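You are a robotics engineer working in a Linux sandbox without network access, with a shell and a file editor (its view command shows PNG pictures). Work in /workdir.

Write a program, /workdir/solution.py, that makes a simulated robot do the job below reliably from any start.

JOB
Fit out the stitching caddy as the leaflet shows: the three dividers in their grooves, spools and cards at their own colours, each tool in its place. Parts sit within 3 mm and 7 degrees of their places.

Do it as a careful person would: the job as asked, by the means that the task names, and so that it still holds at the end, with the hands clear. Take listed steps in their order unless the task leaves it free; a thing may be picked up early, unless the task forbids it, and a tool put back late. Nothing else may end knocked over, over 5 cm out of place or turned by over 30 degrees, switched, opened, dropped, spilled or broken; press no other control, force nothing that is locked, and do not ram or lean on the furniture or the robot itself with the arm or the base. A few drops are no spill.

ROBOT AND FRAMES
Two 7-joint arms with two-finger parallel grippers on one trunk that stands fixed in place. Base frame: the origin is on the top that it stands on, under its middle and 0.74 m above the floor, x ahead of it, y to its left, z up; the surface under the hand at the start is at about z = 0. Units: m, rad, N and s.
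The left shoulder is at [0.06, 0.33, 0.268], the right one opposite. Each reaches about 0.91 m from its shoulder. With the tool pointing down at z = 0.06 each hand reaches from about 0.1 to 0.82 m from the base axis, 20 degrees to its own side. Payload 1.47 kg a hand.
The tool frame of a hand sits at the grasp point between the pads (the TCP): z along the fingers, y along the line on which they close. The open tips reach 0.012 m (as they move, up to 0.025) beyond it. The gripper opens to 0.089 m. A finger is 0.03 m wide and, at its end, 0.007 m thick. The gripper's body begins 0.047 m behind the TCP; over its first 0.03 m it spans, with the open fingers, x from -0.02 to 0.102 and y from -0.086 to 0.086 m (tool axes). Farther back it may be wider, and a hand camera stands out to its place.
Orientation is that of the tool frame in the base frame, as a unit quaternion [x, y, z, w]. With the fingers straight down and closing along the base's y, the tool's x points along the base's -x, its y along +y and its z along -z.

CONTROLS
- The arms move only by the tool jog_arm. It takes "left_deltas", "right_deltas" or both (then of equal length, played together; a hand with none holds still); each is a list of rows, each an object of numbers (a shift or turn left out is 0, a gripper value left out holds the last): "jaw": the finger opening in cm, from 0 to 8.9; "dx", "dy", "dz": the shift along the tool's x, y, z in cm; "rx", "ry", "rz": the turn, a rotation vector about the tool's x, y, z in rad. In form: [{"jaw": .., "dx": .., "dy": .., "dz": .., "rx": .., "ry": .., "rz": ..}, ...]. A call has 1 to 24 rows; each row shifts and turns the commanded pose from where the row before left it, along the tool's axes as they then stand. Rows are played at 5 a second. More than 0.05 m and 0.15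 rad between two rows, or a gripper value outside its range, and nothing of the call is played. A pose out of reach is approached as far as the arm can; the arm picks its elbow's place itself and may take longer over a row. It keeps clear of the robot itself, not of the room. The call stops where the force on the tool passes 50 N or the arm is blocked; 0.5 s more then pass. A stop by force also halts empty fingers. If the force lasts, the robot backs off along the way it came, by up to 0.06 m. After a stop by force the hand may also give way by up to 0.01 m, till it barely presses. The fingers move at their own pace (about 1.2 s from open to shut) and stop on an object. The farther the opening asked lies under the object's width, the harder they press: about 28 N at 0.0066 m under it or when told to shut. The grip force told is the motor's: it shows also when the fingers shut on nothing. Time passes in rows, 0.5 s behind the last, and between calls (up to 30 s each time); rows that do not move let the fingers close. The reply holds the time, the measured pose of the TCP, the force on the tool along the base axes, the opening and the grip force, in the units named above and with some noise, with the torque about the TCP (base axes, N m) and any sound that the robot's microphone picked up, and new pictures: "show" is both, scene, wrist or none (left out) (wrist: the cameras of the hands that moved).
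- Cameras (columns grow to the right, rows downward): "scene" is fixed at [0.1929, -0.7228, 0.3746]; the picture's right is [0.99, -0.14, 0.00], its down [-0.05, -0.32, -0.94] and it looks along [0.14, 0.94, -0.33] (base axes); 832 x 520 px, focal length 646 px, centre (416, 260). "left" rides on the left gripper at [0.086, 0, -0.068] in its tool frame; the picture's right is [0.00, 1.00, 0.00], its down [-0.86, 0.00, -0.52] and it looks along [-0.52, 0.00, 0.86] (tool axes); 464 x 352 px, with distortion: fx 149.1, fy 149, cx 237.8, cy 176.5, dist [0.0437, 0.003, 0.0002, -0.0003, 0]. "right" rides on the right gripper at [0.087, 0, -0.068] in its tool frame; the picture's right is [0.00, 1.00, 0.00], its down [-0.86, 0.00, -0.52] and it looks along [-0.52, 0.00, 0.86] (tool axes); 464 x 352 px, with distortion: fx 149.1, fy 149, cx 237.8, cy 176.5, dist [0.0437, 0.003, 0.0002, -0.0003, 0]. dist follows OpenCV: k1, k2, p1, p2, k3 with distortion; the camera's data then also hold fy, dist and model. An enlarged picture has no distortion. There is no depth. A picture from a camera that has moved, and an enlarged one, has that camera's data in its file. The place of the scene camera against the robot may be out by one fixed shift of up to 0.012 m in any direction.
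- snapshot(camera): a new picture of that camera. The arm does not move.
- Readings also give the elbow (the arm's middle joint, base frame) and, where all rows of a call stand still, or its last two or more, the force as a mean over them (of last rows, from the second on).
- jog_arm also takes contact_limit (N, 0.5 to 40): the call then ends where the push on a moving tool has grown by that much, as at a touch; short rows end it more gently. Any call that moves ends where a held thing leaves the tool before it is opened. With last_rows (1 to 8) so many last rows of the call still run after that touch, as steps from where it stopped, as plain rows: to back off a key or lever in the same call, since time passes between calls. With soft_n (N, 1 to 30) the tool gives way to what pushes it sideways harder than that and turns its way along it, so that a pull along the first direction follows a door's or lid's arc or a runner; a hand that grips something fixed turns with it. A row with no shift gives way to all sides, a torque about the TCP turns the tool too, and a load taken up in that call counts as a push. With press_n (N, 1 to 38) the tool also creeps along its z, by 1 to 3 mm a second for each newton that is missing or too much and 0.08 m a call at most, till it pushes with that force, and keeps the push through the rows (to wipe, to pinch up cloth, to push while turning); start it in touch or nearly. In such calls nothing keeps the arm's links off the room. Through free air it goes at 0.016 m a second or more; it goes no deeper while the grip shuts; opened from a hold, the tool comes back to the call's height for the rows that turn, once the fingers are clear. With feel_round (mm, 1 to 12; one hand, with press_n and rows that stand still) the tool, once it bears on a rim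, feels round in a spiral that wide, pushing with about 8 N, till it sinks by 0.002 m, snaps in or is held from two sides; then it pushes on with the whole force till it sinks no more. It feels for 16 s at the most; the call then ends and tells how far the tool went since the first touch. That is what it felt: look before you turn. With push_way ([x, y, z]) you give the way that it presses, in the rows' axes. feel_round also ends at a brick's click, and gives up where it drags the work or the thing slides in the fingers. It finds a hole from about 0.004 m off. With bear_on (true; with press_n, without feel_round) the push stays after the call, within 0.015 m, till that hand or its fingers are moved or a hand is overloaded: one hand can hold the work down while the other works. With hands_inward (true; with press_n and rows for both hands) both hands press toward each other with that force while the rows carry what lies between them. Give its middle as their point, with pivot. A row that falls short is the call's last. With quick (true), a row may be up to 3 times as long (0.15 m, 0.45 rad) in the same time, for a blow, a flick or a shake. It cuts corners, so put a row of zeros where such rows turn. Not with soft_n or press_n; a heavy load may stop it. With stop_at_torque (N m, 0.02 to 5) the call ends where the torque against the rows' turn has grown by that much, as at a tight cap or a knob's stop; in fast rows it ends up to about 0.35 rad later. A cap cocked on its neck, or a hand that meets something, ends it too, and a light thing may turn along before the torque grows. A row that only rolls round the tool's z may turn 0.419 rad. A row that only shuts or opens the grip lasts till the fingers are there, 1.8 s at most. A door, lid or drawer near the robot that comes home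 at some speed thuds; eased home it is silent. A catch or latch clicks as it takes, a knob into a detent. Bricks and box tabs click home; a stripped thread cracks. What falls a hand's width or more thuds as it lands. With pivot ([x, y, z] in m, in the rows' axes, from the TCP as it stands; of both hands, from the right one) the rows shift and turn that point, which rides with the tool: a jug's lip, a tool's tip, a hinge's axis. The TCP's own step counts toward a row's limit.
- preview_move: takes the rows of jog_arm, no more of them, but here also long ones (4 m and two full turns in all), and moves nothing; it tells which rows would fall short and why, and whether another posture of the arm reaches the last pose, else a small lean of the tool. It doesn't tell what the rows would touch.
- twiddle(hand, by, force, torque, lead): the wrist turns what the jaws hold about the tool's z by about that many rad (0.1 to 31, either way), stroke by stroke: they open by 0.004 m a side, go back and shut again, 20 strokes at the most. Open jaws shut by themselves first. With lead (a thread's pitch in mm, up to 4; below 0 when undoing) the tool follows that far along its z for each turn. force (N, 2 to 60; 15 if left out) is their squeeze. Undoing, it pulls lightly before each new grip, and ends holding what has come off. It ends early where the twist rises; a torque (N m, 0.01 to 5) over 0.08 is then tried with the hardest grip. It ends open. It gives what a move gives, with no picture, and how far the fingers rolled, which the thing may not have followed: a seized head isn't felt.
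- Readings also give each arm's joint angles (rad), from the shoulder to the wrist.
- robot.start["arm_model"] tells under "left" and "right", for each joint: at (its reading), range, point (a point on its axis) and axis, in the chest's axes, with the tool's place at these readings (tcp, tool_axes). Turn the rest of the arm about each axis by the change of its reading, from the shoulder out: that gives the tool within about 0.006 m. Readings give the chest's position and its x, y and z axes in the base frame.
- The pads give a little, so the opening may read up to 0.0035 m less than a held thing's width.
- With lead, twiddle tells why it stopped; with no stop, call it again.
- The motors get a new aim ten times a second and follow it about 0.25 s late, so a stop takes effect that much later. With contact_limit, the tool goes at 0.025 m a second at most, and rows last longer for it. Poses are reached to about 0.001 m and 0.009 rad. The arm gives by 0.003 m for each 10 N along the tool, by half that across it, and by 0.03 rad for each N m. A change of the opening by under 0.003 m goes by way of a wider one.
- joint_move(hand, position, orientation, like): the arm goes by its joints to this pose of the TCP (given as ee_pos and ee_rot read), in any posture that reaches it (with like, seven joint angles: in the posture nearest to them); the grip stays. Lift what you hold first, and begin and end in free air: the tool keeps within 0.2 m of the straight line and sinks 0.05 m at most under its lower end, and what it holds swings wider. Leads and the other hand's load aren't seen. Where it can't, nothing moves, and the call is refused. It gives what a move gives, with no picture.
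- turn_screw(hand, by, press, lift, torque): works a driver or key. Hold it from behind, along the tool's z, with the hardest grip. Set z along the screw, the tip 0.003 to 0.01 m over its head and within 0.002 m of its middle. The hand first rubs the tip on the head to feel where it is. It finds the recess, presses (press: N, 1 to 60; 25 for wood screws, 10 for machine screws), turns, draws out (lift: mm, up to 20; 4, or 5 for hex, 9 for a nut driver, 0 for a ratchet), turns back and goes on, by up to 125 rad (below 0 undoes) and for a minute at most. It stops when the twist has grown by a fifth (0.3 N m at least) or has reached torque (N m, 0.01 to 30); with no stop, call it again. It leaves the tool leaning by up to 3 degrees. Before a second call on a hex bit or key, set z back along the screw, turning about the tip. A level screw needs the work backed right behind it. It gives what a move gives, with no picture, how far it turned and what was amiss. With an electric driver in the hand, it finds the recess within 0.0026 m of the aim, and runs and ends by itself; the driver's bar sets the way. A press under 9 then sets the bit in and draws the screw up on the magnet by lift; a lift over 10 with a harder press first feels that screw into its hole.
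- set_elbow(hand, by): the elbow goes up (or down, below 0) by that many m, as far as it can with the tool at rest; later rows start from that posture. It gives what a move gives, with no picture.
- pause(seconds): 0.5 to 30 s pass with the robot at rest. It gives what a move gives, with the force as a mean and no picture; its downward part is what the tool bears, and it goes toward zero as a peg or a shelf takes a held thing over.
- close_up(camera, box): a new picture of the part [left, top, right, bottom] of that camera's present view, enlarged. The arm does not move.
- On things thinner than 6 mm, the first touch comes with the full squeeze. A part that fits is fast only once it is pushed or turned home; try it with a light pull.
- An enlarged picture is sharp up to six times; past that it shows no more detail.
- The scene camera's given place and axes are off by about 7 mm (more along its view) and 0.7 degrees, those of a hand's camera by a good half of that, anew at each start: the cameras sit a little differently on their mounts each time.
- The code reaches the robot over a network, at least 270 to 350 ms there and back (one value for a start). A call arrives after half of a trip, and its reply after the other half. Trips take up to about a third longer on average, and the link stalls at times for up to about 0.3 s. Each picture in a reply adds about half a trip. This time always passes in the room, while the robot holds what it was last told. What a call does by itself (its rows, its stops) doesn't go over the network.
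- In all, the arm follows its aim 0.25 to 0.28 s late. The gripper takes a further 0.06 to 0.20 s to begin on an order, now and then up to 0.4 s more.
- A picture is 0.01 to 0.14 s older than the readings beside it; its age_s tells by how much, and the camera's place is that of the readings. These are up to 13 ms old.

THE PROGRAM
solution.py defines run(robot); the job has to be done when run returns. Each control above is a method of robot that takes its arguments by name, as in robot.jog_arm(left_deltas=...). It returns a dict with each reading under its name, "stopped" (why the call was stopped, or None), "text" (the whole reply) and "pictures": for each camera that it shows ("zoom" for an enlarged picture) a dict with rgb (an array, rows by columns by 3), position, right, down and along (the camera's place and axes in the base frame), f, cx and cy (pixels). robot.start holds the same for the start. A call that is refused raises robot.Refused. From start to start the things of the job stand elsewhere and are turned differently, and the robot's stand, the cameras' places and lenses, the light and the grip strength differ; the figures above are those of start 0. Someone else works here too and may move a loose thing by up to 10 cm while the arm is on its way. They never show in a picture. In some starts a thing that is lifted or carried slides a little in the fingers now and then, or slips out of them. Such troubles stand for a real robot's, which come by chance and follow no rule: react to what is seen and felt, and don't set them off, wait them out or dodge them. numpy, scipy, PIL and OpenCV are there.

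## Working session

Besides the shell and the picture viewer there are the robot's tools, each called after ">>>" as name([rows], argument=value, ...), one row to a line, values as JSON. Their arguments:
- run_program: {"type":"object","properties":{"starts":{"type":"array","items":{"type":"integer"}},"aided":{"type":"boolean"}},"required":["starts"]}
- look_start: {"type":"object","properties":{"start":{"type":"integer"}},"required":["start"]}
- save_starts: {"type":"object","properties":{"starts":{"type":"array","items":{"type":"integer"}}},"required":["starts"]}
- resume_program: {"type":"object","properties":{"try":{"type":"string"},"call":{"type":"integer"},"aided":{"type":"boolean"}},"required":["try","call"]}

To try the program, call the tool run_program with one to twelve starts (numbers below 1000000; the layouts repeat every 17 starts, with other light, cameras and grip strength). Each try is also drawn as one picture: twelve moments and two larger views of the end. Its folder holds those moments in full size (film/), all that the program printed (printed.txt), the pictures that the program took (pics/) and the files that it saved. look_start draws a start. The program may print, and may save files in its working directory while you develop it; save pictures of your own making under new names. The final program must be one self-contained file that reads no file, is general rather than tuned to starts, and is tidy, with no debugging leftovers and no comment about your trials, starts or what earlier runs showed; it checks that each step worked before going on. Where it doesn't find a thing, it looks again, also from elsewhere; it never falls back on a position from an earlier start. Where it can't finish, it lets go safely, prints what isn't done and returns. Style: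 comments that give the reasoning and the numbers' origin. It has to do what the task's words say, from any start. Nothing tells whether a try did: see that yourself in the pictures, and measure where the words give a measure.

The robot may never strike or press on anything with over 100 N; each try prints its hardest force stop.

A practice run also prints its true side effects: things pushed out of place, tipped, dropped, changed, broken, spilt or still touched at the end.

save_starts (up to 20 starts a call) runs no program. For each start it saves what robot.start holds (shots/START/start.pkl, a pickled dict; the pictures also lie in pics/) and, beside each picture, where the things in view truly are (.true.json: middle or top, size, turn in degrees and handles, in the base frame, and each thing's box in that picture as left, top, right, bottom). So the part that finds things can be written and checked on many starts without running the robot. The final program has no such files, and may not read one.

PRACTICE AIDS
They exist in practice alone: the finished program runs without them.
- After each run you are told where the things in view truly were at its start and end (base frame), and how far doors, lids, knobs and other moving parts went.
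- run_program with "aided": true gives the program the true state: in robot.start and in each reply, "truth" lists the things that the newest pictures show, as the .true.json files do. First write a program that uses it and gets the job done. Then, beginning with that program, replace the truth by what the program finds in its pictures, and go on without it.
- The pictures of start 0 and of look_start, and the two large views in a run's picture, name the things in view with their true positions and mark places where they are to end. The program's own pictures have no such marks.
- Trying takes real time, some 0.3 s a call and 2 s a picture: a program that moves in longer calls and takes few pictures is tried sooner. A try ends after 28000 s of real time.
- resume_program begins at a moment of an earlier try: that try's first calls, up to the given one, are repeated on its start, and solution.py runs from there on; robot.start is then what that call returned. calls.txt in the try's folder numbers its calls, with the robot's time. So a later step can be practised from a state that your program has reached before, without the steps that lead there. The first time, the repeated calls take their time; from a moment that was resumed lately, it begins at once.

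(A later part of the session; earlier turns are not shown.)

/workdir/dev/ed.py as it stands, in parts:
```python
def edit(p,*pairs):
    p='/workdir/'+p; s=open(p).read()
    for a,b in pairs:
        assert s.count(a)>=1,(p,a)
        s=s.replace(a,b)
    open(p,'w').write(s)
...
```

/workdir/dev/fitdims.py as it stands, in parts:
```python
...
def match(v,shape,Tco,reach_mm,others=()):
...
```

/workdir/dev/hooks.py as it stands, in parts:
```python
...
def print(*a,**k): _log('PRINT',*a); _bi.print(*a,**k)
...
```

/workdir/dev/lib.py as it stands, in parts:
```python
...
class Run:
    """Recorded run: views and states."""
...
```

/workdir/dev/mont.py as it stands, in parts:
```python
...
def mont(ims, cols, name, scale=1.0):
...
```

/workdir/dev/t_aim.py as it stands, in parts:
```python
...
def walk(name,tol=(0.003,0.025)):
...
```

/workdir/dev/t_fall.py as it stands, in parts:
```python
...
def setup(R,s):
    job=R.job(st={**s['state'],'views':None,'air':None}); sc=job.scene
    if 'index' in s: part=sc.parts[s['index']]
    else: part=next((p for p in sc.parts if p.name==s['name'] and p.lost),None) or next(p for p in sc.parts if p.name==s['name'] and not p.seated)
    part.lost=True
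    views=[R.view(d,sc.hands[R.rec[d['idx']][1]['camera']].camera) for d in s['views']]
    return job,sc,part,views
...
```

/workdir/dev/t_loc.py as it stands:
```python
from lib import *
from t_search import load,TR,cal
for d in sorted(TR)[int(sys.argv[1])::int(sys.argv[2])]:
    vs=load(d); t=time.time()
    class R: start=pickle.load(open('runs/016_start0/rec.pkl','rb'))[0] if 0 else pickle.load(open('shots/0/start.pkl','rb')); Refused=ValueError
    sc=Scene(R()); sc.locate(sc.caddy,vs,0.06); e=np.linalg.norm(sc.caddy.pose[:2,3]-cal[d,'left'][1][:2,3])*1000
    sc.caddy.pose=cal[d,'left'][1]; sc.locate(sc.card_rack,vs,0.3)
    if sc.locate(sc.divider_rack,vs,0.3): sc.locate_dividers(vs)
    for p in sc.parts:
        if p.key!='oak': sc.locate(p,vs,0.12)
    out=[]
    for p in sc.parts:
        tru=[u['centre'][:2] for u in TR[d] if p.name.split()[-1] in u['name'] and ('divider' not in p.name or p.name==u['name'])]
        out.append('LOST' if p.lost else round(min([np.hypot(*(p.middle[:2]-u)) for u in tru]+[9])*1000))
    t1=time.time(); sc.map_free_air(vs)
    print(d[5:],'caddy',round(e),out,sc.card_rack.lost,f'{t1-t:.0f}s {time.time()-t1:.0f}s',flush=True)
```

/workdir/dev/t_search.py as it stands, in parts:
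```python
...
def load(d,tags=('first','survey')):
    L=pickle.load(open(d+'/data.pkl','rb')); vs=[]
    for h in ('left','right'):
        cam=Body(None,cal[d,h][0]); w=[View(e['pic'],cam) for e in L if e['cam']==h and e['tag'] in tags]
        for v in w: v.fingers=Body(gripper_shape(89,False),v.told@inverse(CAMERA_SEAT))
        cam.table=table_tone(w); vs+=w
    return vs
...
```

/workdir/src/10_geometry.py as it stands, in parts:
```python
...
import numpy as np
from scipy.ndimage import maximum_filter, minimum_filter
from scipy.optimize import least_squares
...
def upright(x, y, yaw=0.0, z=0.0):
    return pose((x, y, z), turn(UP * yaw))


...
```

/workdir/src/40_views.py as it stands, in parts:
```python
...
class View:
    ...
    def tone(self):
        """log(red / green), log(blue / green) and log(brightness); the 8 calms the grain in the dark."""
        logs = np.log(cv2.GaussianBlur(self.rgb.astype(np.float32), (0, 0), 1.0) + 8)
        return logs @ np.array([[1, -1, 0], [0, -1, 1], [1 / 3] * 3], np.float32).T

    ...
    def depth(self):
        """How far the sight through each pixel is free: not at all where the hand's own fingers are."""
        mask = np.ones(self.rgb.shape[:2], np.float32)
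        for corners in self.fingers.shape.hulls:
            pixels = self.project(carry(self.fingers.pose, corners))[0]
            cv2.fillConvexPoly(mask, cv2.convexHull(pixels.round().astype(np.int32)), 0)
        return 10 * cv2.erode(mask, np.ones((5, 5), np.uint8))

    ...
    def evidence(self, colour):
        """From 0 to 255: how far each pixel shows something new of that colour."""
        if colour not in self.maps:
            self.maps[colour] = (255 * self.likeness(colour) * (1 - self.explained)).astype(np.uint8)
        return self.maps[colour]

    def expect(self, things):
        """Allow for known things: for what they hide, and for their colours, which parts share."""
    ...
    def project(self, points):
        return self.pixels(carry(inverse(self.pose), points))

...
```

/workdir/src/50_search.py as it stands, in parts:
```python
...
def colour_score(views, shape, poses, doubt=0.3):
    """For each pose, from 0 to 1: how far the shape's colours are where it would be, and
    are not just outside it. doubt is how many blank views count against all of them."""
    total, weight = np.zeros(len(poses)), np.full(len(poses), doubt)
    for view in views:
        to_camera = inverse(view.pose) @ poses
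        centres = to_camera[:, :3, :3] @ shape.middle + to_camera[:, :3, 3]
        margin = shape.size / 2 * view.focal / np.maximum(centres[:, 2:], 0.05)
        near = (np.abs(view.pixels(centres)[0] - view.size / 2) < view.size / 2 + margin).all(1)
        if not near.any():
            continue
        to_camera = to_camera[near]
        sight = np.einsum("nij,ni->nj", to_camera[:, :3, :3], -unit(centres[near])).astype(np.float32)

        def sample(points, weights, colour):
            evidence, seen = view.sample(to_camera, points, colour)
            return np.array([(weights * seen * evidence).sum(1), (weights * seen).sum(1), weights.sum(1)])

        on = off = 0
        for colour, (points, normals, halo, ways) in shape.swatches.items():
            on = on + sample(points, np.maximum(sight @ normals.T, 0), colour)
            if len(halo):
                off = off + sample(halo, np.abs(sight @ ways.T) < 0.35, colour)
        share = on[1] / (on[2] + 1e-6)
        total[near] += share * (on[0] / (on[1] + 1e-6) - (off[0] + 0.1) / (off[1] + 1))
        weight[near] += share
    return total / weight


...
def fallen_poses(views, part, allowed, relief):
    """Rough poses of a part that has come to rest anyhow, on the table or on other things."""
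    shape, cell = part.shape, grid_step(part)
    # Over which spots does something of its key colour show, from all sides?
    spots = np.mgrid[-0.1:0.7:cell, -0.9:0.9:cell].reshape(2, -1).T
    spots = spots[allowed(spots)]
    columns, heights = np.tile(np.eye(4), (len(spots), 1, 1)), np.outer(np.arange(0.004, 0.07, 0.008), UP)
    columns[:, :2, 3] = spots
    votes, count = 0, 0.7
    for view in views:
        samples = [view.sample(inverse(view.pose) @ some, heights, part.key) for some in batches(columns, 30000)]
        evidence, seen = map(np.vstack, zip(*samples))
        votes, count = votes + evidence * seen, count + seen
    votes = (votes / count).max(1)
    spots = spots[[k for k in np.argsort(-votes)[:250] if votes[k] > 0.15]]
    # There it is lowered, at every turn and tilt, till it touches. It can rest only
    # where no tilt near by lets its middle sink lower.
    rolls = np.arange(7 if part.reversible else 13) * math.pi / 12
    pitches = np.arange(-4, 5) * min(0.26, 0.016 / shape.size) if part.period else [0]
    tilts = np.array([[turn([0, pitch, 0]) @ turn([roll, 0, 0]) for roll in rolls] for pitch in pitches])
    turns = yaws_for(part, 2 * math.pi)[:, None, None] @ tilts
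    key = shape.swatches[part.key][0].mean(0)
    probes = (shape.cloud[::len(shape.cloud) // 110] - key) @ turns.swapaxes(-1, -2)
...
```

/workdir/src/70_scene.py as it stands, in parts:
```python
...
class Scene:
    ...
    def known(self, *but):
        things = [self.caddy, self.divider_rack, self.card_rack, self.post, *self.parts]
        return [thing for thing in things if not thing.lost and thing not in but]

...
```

```bash
cd /workdir; cat > dev/t_thim.py <<'E'
from t_fall import *
R=Run('017_start0'); S=pickle.load(open('/workdir/runs/017_start0/searches.pkl','rb'))
ims=[]
for k,c in ((14,(0.45,-0.215,0.011)),(14,(0.566,0.053,0.011)),(19,(0.026,-0.289,0.011)),(22,(0.451,-0.147,0.008)),(22,(0.122,0.315,0.014))):
    c=np.array(c)
    job,sc,part,views=setup(R,S[k]); others=sc.known(part,sc.post)
    n=0
    for v in views:
        px,ins=v.project(c)
        if ins and n<4:
            v.expect(others); n+=1
            x,y=px.astype(int); r=40
            def crop(a): 
                a=cv2.copyMakeBorder(a,r,r,r,r,cv2.BORDER_CONSTANT); return cv2.resize(a[y:y+2*r,x:x+2*r],(200,200),interpolation=cv2.INTER_CUBIC)
            e=v.evidence('steel'); 
            ims.append(np.hstack([crop(v.rgb),crop(np.dstack([e,e,e]))])); print(k,v.idx,px.round(),(v.tone[y-2:y+3,x-2:x+3].mean((0,1))-v.camera.table).round(2),v.depth[y,x])
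    ims+=[np.zeros((200,400,3),np.uint8)]*(4-n)
    print(colour_score(views,part.shape,upright(*c[:2])[None]))
mont(ims,4,'/workdir/dev/a.png',1)
E
python3 dev/t_thim.py
```

```text
14 747 [460. 349.] [ 0.09 -0.01  0.2 ] 10.0
14 748 [452.  27.] [ 0.08 -0.01  0.18] 10.0
14 750 [10. 27.] [ 0.08 -0.03  0.12] 10.0
14 754 [452.  18.] [ 0.1  -0.06  0.16] 10.0
[0.33203032]
14 748 [201. 191.] [ 0.1  -0.09  0.24] 10.0
[0.47201128]
19 917 [135. 328.] [ 0.12 -0.07  0.03] 10.0
[0.39679572]
22 936 [350. 224.] [ 0.14 -0.1   0.01] 10.0
22 943 [447. 223.] [ 0.13 -0.11 -0.24] 10.0
22 953 [164. 224.] [ 0.14 -0.12 -0.08] 10.0
[0.33220756]
22 937 [ 49. 168.] [ 0.1  -0.03  0.22] 10.0
22 942 [402. 173.] [ 0.11 -0.07  0.15] 10.0
22 949 [142. 170.] [ 0.11 -0.06  0.09] 10.0
22 952 [226. 168.] [ 0.11 -0.07  0.15] 10.0
[0.19957893]
```

View /workdir/dev/a.png

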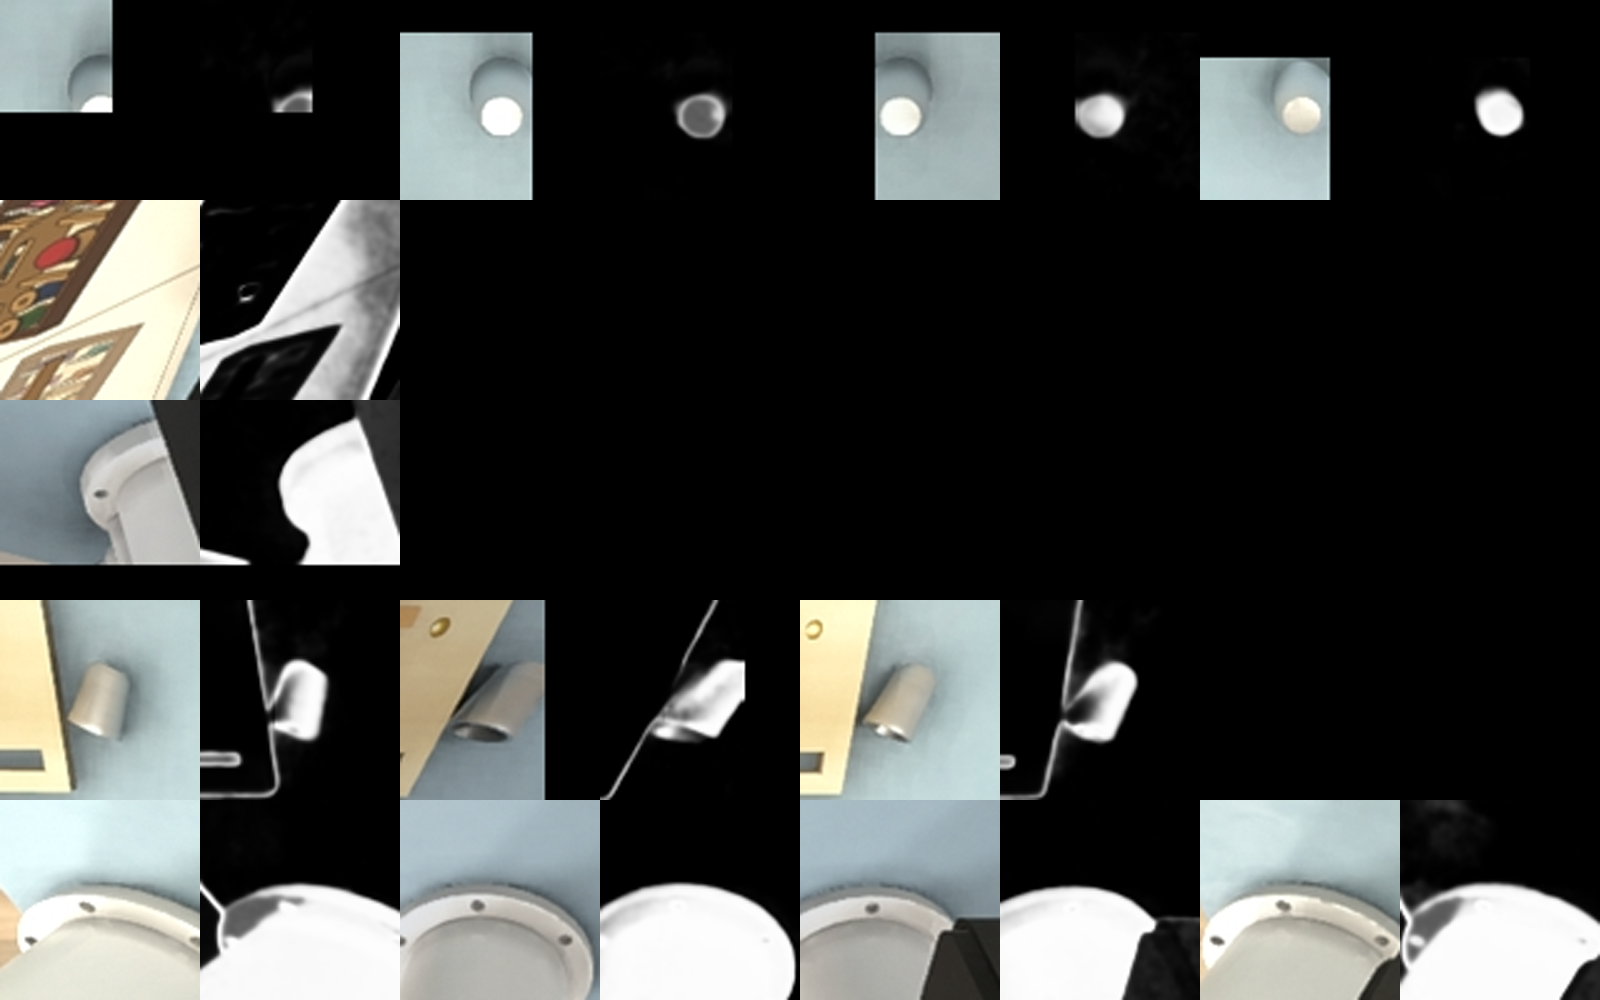

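```bash
cd /workdir; cp -r src /tmp/src_017; cd dev; python3 - <<'E'
from ed import *
edit('src/50_search.py',
("""        total[near] += share * (on[0] / (on[1] + 1e-6) - (off[0] + 0.1) / (off[1] + 1))
""","""        # At the border of a larger patch half of the surroundings have the colour: that scores nothing.
        spill = (off[0] + 0.1) / (off[1] + 1)
        total[near] += share * (on[0] / (on[1] + 1e-6) - spill - 2 * spill ** 2)
"""),
("""    spots = np.mgrid[-0.1:0.7:cell, -0.9:0.9:cell].reshape(2, -1).T
    spots = spots[allowed(spots)]
""","""    grid = np.moveaxis(np.mgrid[-0.1:0.7:cell, -0.9:0.9:cell], 0, -1)
    chosen = allowed(grid.reshape(-1, 2)).reshape(grid.shape[:2])
    spots = grid[chosen]
"""),
("""    votes = (votes / count).max(1)
""","""    # A patch that is much wider than the part is something else.
    chart = np.zeros(chosen.shape)
    chart[chosen] = (votes / count).max(1)
    votes = white_tophat(chart, round(1.5 * shape.size / cell) + 3)[chosen]
"""))
edit('src/10_geometry.py',("import maximum_filter, minimum_filter","import maximum_filter, minimum_filter, white_tophat"))
E
cd ..; (python3 dev/t_fall.py 017_start0 12,14,16,19,22,26,28,41,45,49 > /tmp/o1 &  python3 dev/t_loc.py 0 1 > /tmp/o2; wait); cat /tmp/o1 /tmp/o2
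```

```text
Still running in the background as job /tmp/bash_jobs.1000/ccd34d5d6bc7 (pid 4623).
```

```bash
cd /workdir; cat /tmp/o1 /tmp/o2; cat > dev/t_texts.py <<'E'
import pickle,glob,re,collections,sys
C=collections.Counter(); ex={}
for f in sorted(glob.glob('/workdir/runs/01[67]_*/rec.pkl')):
    st,rec=pickle.load(open(f,'rb'))
    for i,(n,kw,r) in enumerate(rec):
        if n in('jog_arm','joint_move') and isinstance(r,dict):
            for l in r['text'].split('\n'):
                if l.startswith(('left','right','chest','clock')): continue
                k=(n,re.sub(r'[-\d.]+','#',l)[:230],bool(r['stopped'])); C[k]+=1; ex.setdefault(k,(f.split('/')[3],i+1))
for k,c in C.most_common(): print(c,k,ex[k])
E
python3 dev/t_texts.py | cut -c1-330 | head -50
```

```text
017_start0 12 711 thimble 12 12s 0.56/0.83 [452, -216, 8] t93 (off 0.6 t96) | 0.55/0.82 [452, -216, 8] t93 (off 0.6 t96) | 0.39/0.53 [452, -214, 8] t86 (off 1.5 t96)
017_start0 14 763 thimble 12 12s 0.15/0.40 [566, 53, 11] t0 (off 292.3 t0) | 0.14/0.40 [448, -213, 11] t0 (off 2.7 t0) | 0.14/0.36 [448, -217, 12] t117 (off 2.9 t0)
017_start0 16 875 thimble 12 11s 0.55/0.90 [451, -147, 9] t94 (off 0.8 t96) | 0.54/0.89 [451, -147, 9] t94 (off 0.8 t96) | 0.53/0.89 [451, -147, 9] t94 (off 0.9 t96)
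017_start0 19 918 thimble 12 10s 0.30/0.52 [452, -147, 8] t78 (off 1.1 t96) | 0.24/0.42 [452, -145, 10] t83 (off 3.3 t96) | 0.24/0.52 [449, -145, 8] t90 (off 2.6 t96)
017_start0 22 955 thimble 16 11s 0.58/0.91 [451, -147, 8] t95 (off 0.5 t96) | 0.57/0.91 [451, -147, 8] t95 (off 0.5 t96) | 0.42/0.65 [452, -146, 9] t96 (off 2.5 t96)
017_start0 26 1013 thimble 16 11s 0.39/0.74 [451, -146, 12] t88 (off 3.6 t96) | 0.38/0.69 [450, -145, 12] t90 (off 4.6 t96) | 0.31/0.57 [451, -145, 15] t115 (off 7.3 t96)
017_start0 28 1047 thimble 16 8s 0.39/0.68 [451, -147, 9] t84 (off 1.3 t96) | 0.36/0.66 [452, -146, 8] t80 (off 1.3 t96) | 0.36/0.63 [452, -146, 11] t101 (off 3.0 t96)
017_start0 41 1279 thimble 16 13s 0.58/0.91 [451, -147, 8] t95 (off 0.6 t96) | 0.57/0.90 [451, -147, 8] t94 (off 0.5 t96) | 0.34/0.55 [450, -147, 9] t112 (off 1.1 t96)
017_start0 45 1337 thimble 16 13s 0.39/0.73 [451, -146, 11] t88 (off 3.6 t96) | 0.31/0.58 [454, -148, 12] t124 (off 5.0 t96) | 0.29/0.52 [451, -145, 14] t117 (off 6.6 t96)
017_start0 49 1394 thimble 16 9s 0.36/0.61 [452, -148, 9] t128 (off 1.9 t96) | 0.36/0.63 [451, -146, 10] t104 (off 2.3 t96) | 0.29/0.50 [451, -145, 9] t81 (off 2.2 t96)
008_start1 caddy 0 [1, 1, 1, 1, 1, 2, 1, 1, 1, 1, 1, 1, 1, 1] False 82s 2s
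008_start4 caddy 99 [1, 1, 1, 1, 1, 1, 1, 'LOST', 1, 1, 2, 0, 1, 1] False 87s 2s
008_start6 caddy 0 [1, 1, 1, 1, 0, 1, 1, 1, 1, 1, 1, 1, 0, 1] False 52s 1s
008_start9 caddy 0 [1, 1, 1, 0, 0, 1, 1, 'LOST', 1, 1, 1, 1, 1, 1] False 58s 2s
009_start12 caddy 0 [1, 1, 2, 1, 1, 1, 1, 'LOST', 1, 1, 1, 1, 1, 1] False 56s 2s
009_start14 caddy 0 [1, 1, 2, 1, 1, 1, 1, 1, 1, 1, 1, 2, 1, 1] False 49s 1s
009_start15 caddy 0 [1, 1, 0, 1, 0, 1, 1, 1, 1, 1, 5, 2, 1, 1] False 47s 2s
009_start2 caddy 290 [1, 1, 1, 1, 1, 2, 1, 1, 1, 1, 2, 1, 1, 1] False 58s 1s
009_start3 caddy 99 [1, 1, 1, 1, 1, 2, 1, 'LOST', 1, 1, 1, 1, 1, 1] False 65s 1s
122 ('jog_arm', "stopped in row # (right hand): the force on the tool changed by as much as was asked; the commanded pose now lies on the row's line, as far along as the tool got", True) ('016_start0', 102)
110 ('jog_arm', "stopped in row # (left hand): the force on the tool changed by as much as was asked; the commanded pose now lies on the row's line, as far along as the tool got", True) ('016_start0', 68)
6 ('jog_arm', 'stopped in row # (left hand): the held thing left the tool; the commanded pose is now the measured one', True) ('016_start2', 1676)
4 ('jog_arm', 'stopped in row # (right hand): the held thing left the tool; the commanded pose is now the measured one', True) ('016_start1', 608)
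1 ('jog_arm', "stopped in row # (right hand): the force on the tool changed by as much as was asked (hand on the other arm); the commanded pose now lies on the row's line, as far along as the tool got", True) ('017_start0', 361)
```

```bash
cd /workdir; kill -- -$(cat /tmp/bash_jobs.1000/ccd34d5d6bc7/pid); cat > dev/t_texts.py <<'E'
import pickle,glob,re,collections,sys
C=collections.Counter(); ex={}
for f in sorted(glob.glob('/workdir/runs/01[267]_*/rec.pkl')):
    st,rec=pickle.load(open(f,'rb'))
    for i,(n,kw,r) in enumerate(rec):
        if n in('jog_arm','joint_move') and isinstance(r,dict):
            for l in r['text'].split('\n'):
                if re.match(r'(left|right)_\w+( angles)?:|chest|clock',l): continue
                k=(n,re.sub(r'[-\d.]+','#',l)[:260],bool(r['stopped'])); C[k]+=1; ex.setdefault(k,(f.split('/')[3],i+1))
            k=('keys',tuple(sorted(k for k in r if not k.startswith(('left','right'))))); C[k]+=1; ex.setdefault(k,(f.split('/')[3],i+1))
for k,c in C.most_common(): print(c,k,ex[k])
E
python3 dev/t_texts.py | cut -c1-380 | head -50; cat dev/t_aim.py
```

```text
5820 ('keys', ('chest axes', 'chest position', 'clock', 'pictures', 'stopped', 'text', 'truth')) ('016_start0', 1)
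3407 ('jog_arm', "left joints allow a turn about the tool's z of: [#, #]", False) ('012_start0', 1)
2813 ('jog_arm', 'left_mean force: [#, #, #]', False) ('012_start0', 1)
2813 ('jog_arm', 'right_mean force: [#, #, #]', False) ('012_start0', 1)
2176 ('jog_arm', "right joints allow a turn about the tool's z of: [#, #]", False) ('012_start0', 2)
1000 ('keys', ('chest axes', 'chest position', 'clock', 'pictures', 'stopped', 'text')) ('012_start0', 1)
154 ('jog_arm', "left joints allow a turn about the tool's z of: [#, #]", True) ('012_start0', 70)
144 ('jog_arm', "stopped in row # (left hand): the force on the tool changed by as much as was asked; the commanded pose now lies on the row's line, as far along as the tool got", True) ('012_start0', 70)
139 ('jog_arm', "right joints allow a turn about the tool's z of: [#, #]", True) ('012_start0', 296)
133 ('jog_arm', "stopped in row # (right hand): the force on the tool changed by as much as was asked; the commanded pose now lies on the row's line, as far along as the tool got", True) ('012_start0', 296)
32 ('keys', ('chest axes', 'chest position', 'clock', 'pictures', 'stopped', 'stopped in row 2 (right hand)', 'text', 'truth')) ('016_start1', 460)
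23 ('keys', ('chest axes', 'chest position', 'clock', 'pictures', 'stopped', 'stopped in row 3 (right hand)', 'text', 'truth')) ('016_start0', 102)
19 ('keys', ('chest axes', 'chest position', 'clock', 'pictures', 'stopped', 'stopped in row 7 (left hand)', 'text', 'truth')) ('016_start0', 68)
18 ('keys', ('chest axes', 'chest position', 'clock', 'pictures', 'stopped', 'stopped in row 5 (right hand)', 'text', 'truth')) ('016_start1', 483)
18 ('keys', ('chest axes', 'chest position', 'clock', 'pictures', 'stopped', 'stopped in row 13 (left hand)', 'text', 'truth')) ('016_start1', 674)
16 ('keys', ('chest axes', 'chest position', 'clock', 'pictures', 'stopped', 'stopped in row 6 (right hand)', 'text', 'truth')) ('016_start1', 456)
13 ('keys', ('chest axes', 'chest position', 'clock', 'pictures', 'stopped', 'stopped in row 14 (left hand)', 'text', 'truth')) ('016_start2', 71)
12 ('jog_arm', 'left_mean force: [#, #, #]', True) ('012_start0', 465)
12 ('jog_arm', 'right_mean force: [#, #, #]', True) ('012_start0', 465)
12 ('keys', ('chest axes', 'chest position', 'clock', 'pictures', 'stopped', 'stopped in row 6 (left hand)', 'text', 'truth')) ('016_start12', 2919)
10 ('keys', ('chest axes', 'chest position', 'clock', 'pictures', 'stopped', 'stopped in row 8 (left hand)', 'text', 'truth')) ('016_start0', 70)
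10 ('keys', ('chest axes', 'chest position', 'clock', 'pictures', 'stopped', 'stopped in row 3 (left hand)', 'text', 'truth')) ('016_start12', 2923)
10 ('keys', ('chest axes', 'chest position', 'clock', 'pictures', 'stopped', 'stopped in row 4 (right hand)', 'text', 'truth')) ('017_start0', 361)
9 ('keys', ('chest axes', 'chest position', 'clock', 'pictures', 'stopped', 'stopped in row 11 (left hand)', 'text')) ('012_start0', 70)
9 ('jog_arm', 'right hand out of reach, approached as far as the arm can: row # (row #: the arm would meet the other arm; short by # m and # rad)', False) ('012_start1', 223)
9 ('jog_arm', "left hand out of reach, approached as far as the arm can: row # (row #: the arm would meet the robot's body; short by # m and # rad)", False) ('016_start5', 136)
7 ('keys', ('chest axes', 'chest position', 'clock', 'pictures', 'stopped', 'stopped in row 10 (left hand)', 'text')) ('012_start0', 141)
7 ('jog_arm', 'stopped in row # (left hand): the held thing left the tool; the commanded pose is now the measured one', True) ('012_start2', 207)
7 ('keys', ('chest axes', 'chest position', 'clock', 'pictures', 'stopped', 'stopped in row 7 (right hand)', 'text', 'truth')) ('016_start0', 104)
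7 ('keys', ('chest axes', 'chest position', 'clock', 'pictures', 'stopped', 'stopped in row 5 (left hand)', 'text', 'truth')) ('016_start0', 175)
6 ('keys', ('chest axes', 'chest position', 'clock', 'pictures', 'stopped', 'stopped in row 4 (left hand)', 'text', 'truth')) ('016_start12', 2886)
5 ('keys', ('chest axes', 'chest position', 'clock', 'pictures', 'stopped', 'stopped in row 4 (left hand)', 'text')) ('012_start0', 103)
5 ('keys', ('chest axes', 'chest position', 'clock', 'pictures', 'stopped', 'stopped in row 3 (left hand)', 'text')) ('012_start1', 78)
5 ('keys', ('chest axes', 'chest position', 'clock', 'pictures', 'stopped', 'stopped in row 2 (left hand)', 'text', 'truth')) ('017_start1', 352)
4 ('keys', ('chest axes', 'chest position', 'clock', 'pictures', 'stopped', 'stopped in row 6 (right hand)', 'text')) ('012_start0', 296)
4 ('keys', ('chest axes', 'chest position', 'clock', 'pictures', 'stopped', 'stopped in row 5 (left hand)', 'text')) ('012_start0', 351)
4 ('jog_arm', 'stopped in row # (right hand): the held thing left the tool; the commanded pose is now the measured one', True) ('016_start1', 608)
4 ('keys', ('chest axes', 'chest position', 'clock', 'pictures', 'stopped', 'stopped in row 13 (right hand)', 'text', 'truth')) ('016_start12', 453)
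4 ('keys', ('chest axes', 'chest position', 'clock', 'pictures', 'stopped', 'stopped in row 12 (left hand)', 'text', 'truth')) ('016_start2', 1220)
4 ('keys', ('chest axes', 'chest position', 'clock', 'pictures', 'stopped', 'stopped in row 15 (left hand)', 'text', 'truth')) ('017_start0', 72)
4 ('keys', ('chest axes', 'chest position', 'clock', 'pictures', 'stopped', 'stopped in row 8 (right hand)', 'text', 'truth')) ('017_start1', 441)
4 ('keys', ('chest axes', 'chest position', 'clock', 'pictures', 'stopped', 'stopped in row 14 (right hand)', 'text', 'truth')) ('017_start12', 136)
3 ('jog_arm', 'the right tool went since the first touch: [#, #, #]', False) ('012_start0', 409)
3 ('keys', ('chest axes', 'chest position', 'clock', 'pictures', 'stopped', 'text', 'the right tool went since the first touch')) ('012_start0', 409)
3 ('keys', ('chest axes', 'chest position', 'clock', 'pictures', 'stopped', 'stopped in row 7 (left hand)', 'text')) ('012_start1', 338)
3 ('jog_arm', 'the left tool went since the first touch: [#, #, #]', True) ('012_start2', 154)
3 ('jog_arm', 'stopped in row # (left hand): it sank and bears again, or is held from two sides; the commanded pose is now the measured one', True) ('012_start2', 154)
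3 ('keys', ('chest axes', 'chest position', 'clock', 'pictures', 'stopped', 'stopped in row 2 (left hand)', 'text', 'the left tool went since the first touch')) ('012_start2', 154)
3 ('keys', ('chest axes', 'chest position', 'clock', 'pictures', 'stopped', 'stopped in row 10 (right hand)', 'text', 'truth')) ('016_start1', 608)
3 ('keys', ('chest axes', 'chest position', 'clock', 'pictures', 'stopped', 'stopped in row 10 (left hand)', 'text', 'truth')) ('017_start1', 350)
from lib import *
# the commanded pose, summed from the rows, against the readings
def walk(name,tol=(0.003,0.025)):
    start,rec=pickle.load(open(f'runs/{name}/rec.pkl','rb'))
    rd=lambda r,h:pose(r[h+'_ee_pos'],Rotation.from_quat(r[h+'_ee_rot']).as_matrix())
    aim={h:rd(start,h) for h in('left','right')}
    for i,(nm,kw,r) in enumerate(rec):
        if nm=='joint_move' and isinstance(r,dict):
            h=kw['hand']; a=pose(kw['position'],Rotation.from_quat(kw['orientation']).as_matrix())
        elif nm=='jog_arm' and isinstance(r,dict):
            h='left' if 'left_deltas' in kw else 'right'; a=aim[h]
            for row in kw[h+'_deltas']: a=a@nudge(np.array([row['dx']/100,row['dy']/100,row['dz']/100,row['rx'],row['ry'],row['rz']]))
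        else: continue
        g=gap(a,rd(r,h)); ok=not r['stopped'] and g[0]<tol[0] and g[1]<tol[1]
        yield i+1,nm,h,kw,r,a,rd(r,h),g,ok
        aim[h]=a if ok and 'press_n' not in kw else rd(r,h)
if __name__=='__main__':
    name=sys.argv[1]; a,b=map(int,sys.argv[2].split('-'))
    for i,nm,h,kw,r,A,B,g,ok in walk(name,(float(sys.argv[3]),0.05) if len(sys.argv)>3 else (0.003,0.025)):
        if a<=i<=b: print(i,nm[:3],h[0],len(kw.get(h+'_deltas',[])),kw.get('contact_limit',''),np.round(A[:3,3]*1000,1),'off',np.round((B[:3,3]-A[:3,3])*1000,1),round(g[1],3),'' if ok else 'NOT',r[h+'_joint angles'],r['clock'],[l for l in r['text'].split('\n') if not l.startswith(('left','right','chest','clock'))][:2] if not ok else '')
```

```bash
cd /workdir; python3 - <<'E'
import sys; sys.path.insert(0,'dev')
from t_aim import *
import glob
for f in sorted(glob.glob('runs/01[67]_*/rec.pkl')):
    name=f.split('/')[1]; big=[]
    for i,nm,h,kw,r,A,B,g,ok in walk(name,(0.008,0.04) if name.startswith('xx') else (0.003,0.025)):
        oor=[l for l in r['text'].split('\n') if 'out of reach' in l]
        if oor: print(name,i,round(g[0]*1000,1),round(g[1],3),oor[0][40:260])
        elif not r['stopped'] and 'press_n' not in kw and not ok: big.append((i,nm[:2],round(g[0]*1000,1),round(g[1],3)))
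    print(name,'BIG',len(big),big[:25])
E
```

```text
016_start0 BIG 0 []
016_start1 BIG 13 [(54, 'jo', np.float64(3.0), np.float64(0.001)), (56, 'jo', np.float64(3.5), np.float64(0.004)), (80, 'jo', np.float64(3.5), np.float64(0.002)), (92, 'jo', np.float64(3.8), np.float64(0.003)), (115, 'jo', np.float64(3.3), np.float64(0.002)), (259, 'jo', np.float64(4.0), np.float64(0.001)), (260, 'jo', np.float64(3.7), np.float64(0.0)), (400, 'jo', np.float64(3.2), np.float64(0.001)), (402, 'jo', np.float64(3.4), np.float64(0.004)), (538, 'jo', np.float64(3.2), np.float64(0.012)), (563, 'jo', np.float64(3.8), np.float64(0.002)), (677, 'jo', np.float64(3.2), np.float64(0.0)), (708, 'jo', np.float64(3.1), np.float64(0.001))]
016_start12 BIG 7 [(361, 'jo', np.float64(3.5), np.float64(0.005)), (655, 'jo', np.float64(3.1), np.float64(0.006)), (659, 'jo', np.float64(3.3), np.float64(0.008)), (2762, 'jo', np.float64(3.8), np.float64(0.002)), (2869, 'jo', np.float64(3.2), np.float64(0.006)), (2871, 'jo', np.float64(3.0), np.float64(0.009)), (2892, 'jo', np.float64(3.0), np.float64(0.005))]
016_start2 BIG 5 [(82, 'jo', np.float64(3.9), np.float64(0.004)), (89, 'jo', np.float64(3.7), np.float64(0.007)), (1313, 'jo', np.float64(3.7), np.float64(0.0)), (1337, 'jo', np.float64(3.3), np.float64(0.003)), (1527, 'jo', np.float64(3.0), np.float64(0.002))]
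016_start5 136 14.2 0.002 r as the arm can: row 3 (row 3: the arm would meet the robot's body; short by 0.003 m and 0.0 rad)
016_start5 140 2.7 0.002 r as the arm can: row 2 (row 2: the arm would meet the robot's body; short by 0.0 m and 0.0 rad)
016_start5 143 3.1 0.002 r as the arm can: row 2 (row 2: the arm would meet the robot's body; short by 0.0 m and 0.0 rad)
016_start5 146 3.4 0.002 r as the arm can: row 3 (row 3: the arm would meet the robot's body; short by 0.002 m and 0.0 rad)
016_start5 152 9.5 0.005 r as the arm can: row 4 (row 4: the arm would meet the robot's body; short by 0.003 m and 0.0 rad)
016_start5 158 9.9 0.01 r as the arm can: row 3 (row 3: the arm would meet the robot's body; short by 0.003 m and 0.0 rad)
016_start5 162 2.0 0.0 r as the arm can: row 2 (row 2: the arm would meet the robot's body; short by 0.0 m and 0.0 rad)
016_start5 165 2.9 0.002 r as the arm can: row 2 (row 2: the arm would meet the robot's body; short by 0.0 m and 0.0 rad)
016_start5 168 4.7 0.002 r as the arm can: row 3 (row 3: the arm would meet the robot's body; short by 0.001 m and 0.0 rad)
016_start5 BIG 25 [(138, 'jo', np.float64(19.6), np.float64(0.0)), (139, 'jo', np.float64(43.6), np.float64(0.0)), (141, 'jo', np.float64(17.4), np.float64(0.002)), (142, 'jo', np.float64(41.4), np.float64(0.0)), (144, 'jo', np.float64(15.2), np.float64(0.0)), (145, 'jo', np.float64(39.2), np.float64(0.0)), (147, 'jo', np.float64(12.2), np.float64(0.0)), (148, 'jo', np.float64(36.2), np.float64(0.0)), (154, 'jo', np.float64(9.6), np.float64(0.001)), (155, 'jo', np.float64(9.5), np.float64(0.01)), (156, 'jo', np.float64(10.0), np.float64(0.015)), (157, 'jo', np.float64(10.0), np.float64(0.014)), (159, 'jo', np.float64(9.8), np.float64(0.008)), (160, 'jo', np.float64(14.2), np.float64(0.0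)), (161, 'jo', np.float64(38.2), np.float64(0.0)), (163, 'jo', np.float64(12.7), np.float64(0.0)), (164, 'jo', np.float64(36.7), np.float64(0.0)), (166, 'jo', np.float64(10.4), np.float64(0.002)), (167, 'jo', np.float64(34.4), np.float64(0.0)), (169, 'jo', np.float64(6.6), np.float64(0.002)), (170, 'jo', np.float64(30.6), np.float64(0.0)), (410, 'jo', np.float64(3.1), np.float64(0.007)), (487, 'jo', np.float64(4.1), np.float64(0.009)), (544, 'jo', np.float64(3.3), np.float64(0.0)), (546, 'jo', np.float64(5.2), np.float64(0.0))]
017_start0 BIG 6 [(210, 'jo', np.float64(3.2), np.float64(0.0)), (213, 'jo', np.float64(3.1), np.float64(0.0)), (558, 'jo', np.float64(3.9), np.float64(0.002)), (561, 'jo', np.float64(4.1), np.float64(0.006)), (817, 'jo', np.float64(3.2), np.float64(0.007)), (1315, 'jo', np.float64(3.4), np.float64(0.002))]
017_start1 BIG 35 [(76, 'jo', np.float64(3.7), np.float64(0.0)), (79, 'jo', np.float64(4.0), np.float64(0.0)), (139, 'jo', np.float64(4.4), np.float64(0.004)), (142, 'jo', np.float64(4.2), np.float64(0.004)), (143, 'jo', np.float64(3.3), np.float64(0.0)), (149, 'jo', np.float64(3.3), np.float64(0.005)), (152, 'jo', np.float64(3.9), np.float64(0.004)), (153, 'jo', np.float64(3.2), np.float64(0.0)), (159, 'jo', np.float64(3.0), np.float64(0.006)), (164, 'jo', np.float64(3.8), np.float64(0.004)), (188, 'jo', np.float64(3.4), np.float64(0.004)), (244, 'jo', np.float64(3.8), np.float64(0.0)), (251, 'jo', np.float64(4.2), np.float64(0.003)), (333, 'jo', np.float64(4.8), np.float64(0.003)), (356, 'jo', np.float64(3.5), np.float64(0.0)), (363, 'jo', np.float64(3.4), np.float64(0.002)), (367, 'jo', np.float64(3.1), np.float64(0.001)), (392, 'jo', np.float64(4.1), np.float64(0.0)), (394, 'jo', np.float64(3.8), np.float64(0.0)), (402, 'jo', np.float64(3.2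), np.float64(0.005)), (410, 'jo', np.float64(3.1), np.float64(0.004)), (411, 'jo', np.float64(3.1), np.float64(0.0)), (418, 'jo', np.float64(3.1), np.float64(0.002)), (462, 'jo', np.float64(3.0), np.float64(0.003)), (465, 'jo', np.float64(3.4), np.float64(0.006))]
017_start12 BIG 0 []
017_start2 313 95.7 0.291 ar as the arm can: row 5 (row 5: the arm would meet the other arm; short by 0.02 m and 0.052 rad)
017_start2 315 101.2 0.296 ar as the arm can: row 1 (row 1: the arm would meet the other arm; short by 0.033 m and 0.087 rad)
017_start2 321 93.6 0.283 ar as the arm can: row 5 (row 5: the arm would meet the other arm; short by 0.014 m and 0.035 rad)
017_start2 323 97.3 0.274 ar as the arm can: row 1 (row 1: the arm would meet the other arm; short by 0.032 m and 0.087 rad)
017_start2 329 89.5 0.278 ar as the arm can: row 5 (row 5: the arm would meet the other arm; short by 0.011 m and 0.035 rad)
017_start2 331 93.9 0.28 ar as the arm can: row 1 (row 1: the arm would meet the other arm; short by 0.029 m and 0.087 rad)
017_start2 337 91.1 0.281 ar as the arm can: row 5 (row 5: the arm would meet the other arm; short by 0.014 m and 0.035 rad)
017_start2 339 95.9 0.283 ar as the arm can: row 1 (row 1: the arm would meet the other arm; short by 0.031 m and 0.087 rad)
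017_start2 BIG 3 [(111, 'jo', np.float64(3.5), np.float64(0.002)), (113, 'jo', np.float64(4.0), np.float64(0.002)), (529, 'jo', np.float64(3.1), np.float64(0.006))]
017_start5 BIG 3 [(250, 'jo', np.float64(3.4), np.float64(0.002)), (306, 'jo', np.float64(3.1), np.float64(0.0)), (308, 'jo', np.float64(3.1), np.float64(0.006))]
017_start9 BIG 1 [(558, 'jo', np.float64(4.7), np.float64(0.003))]
```

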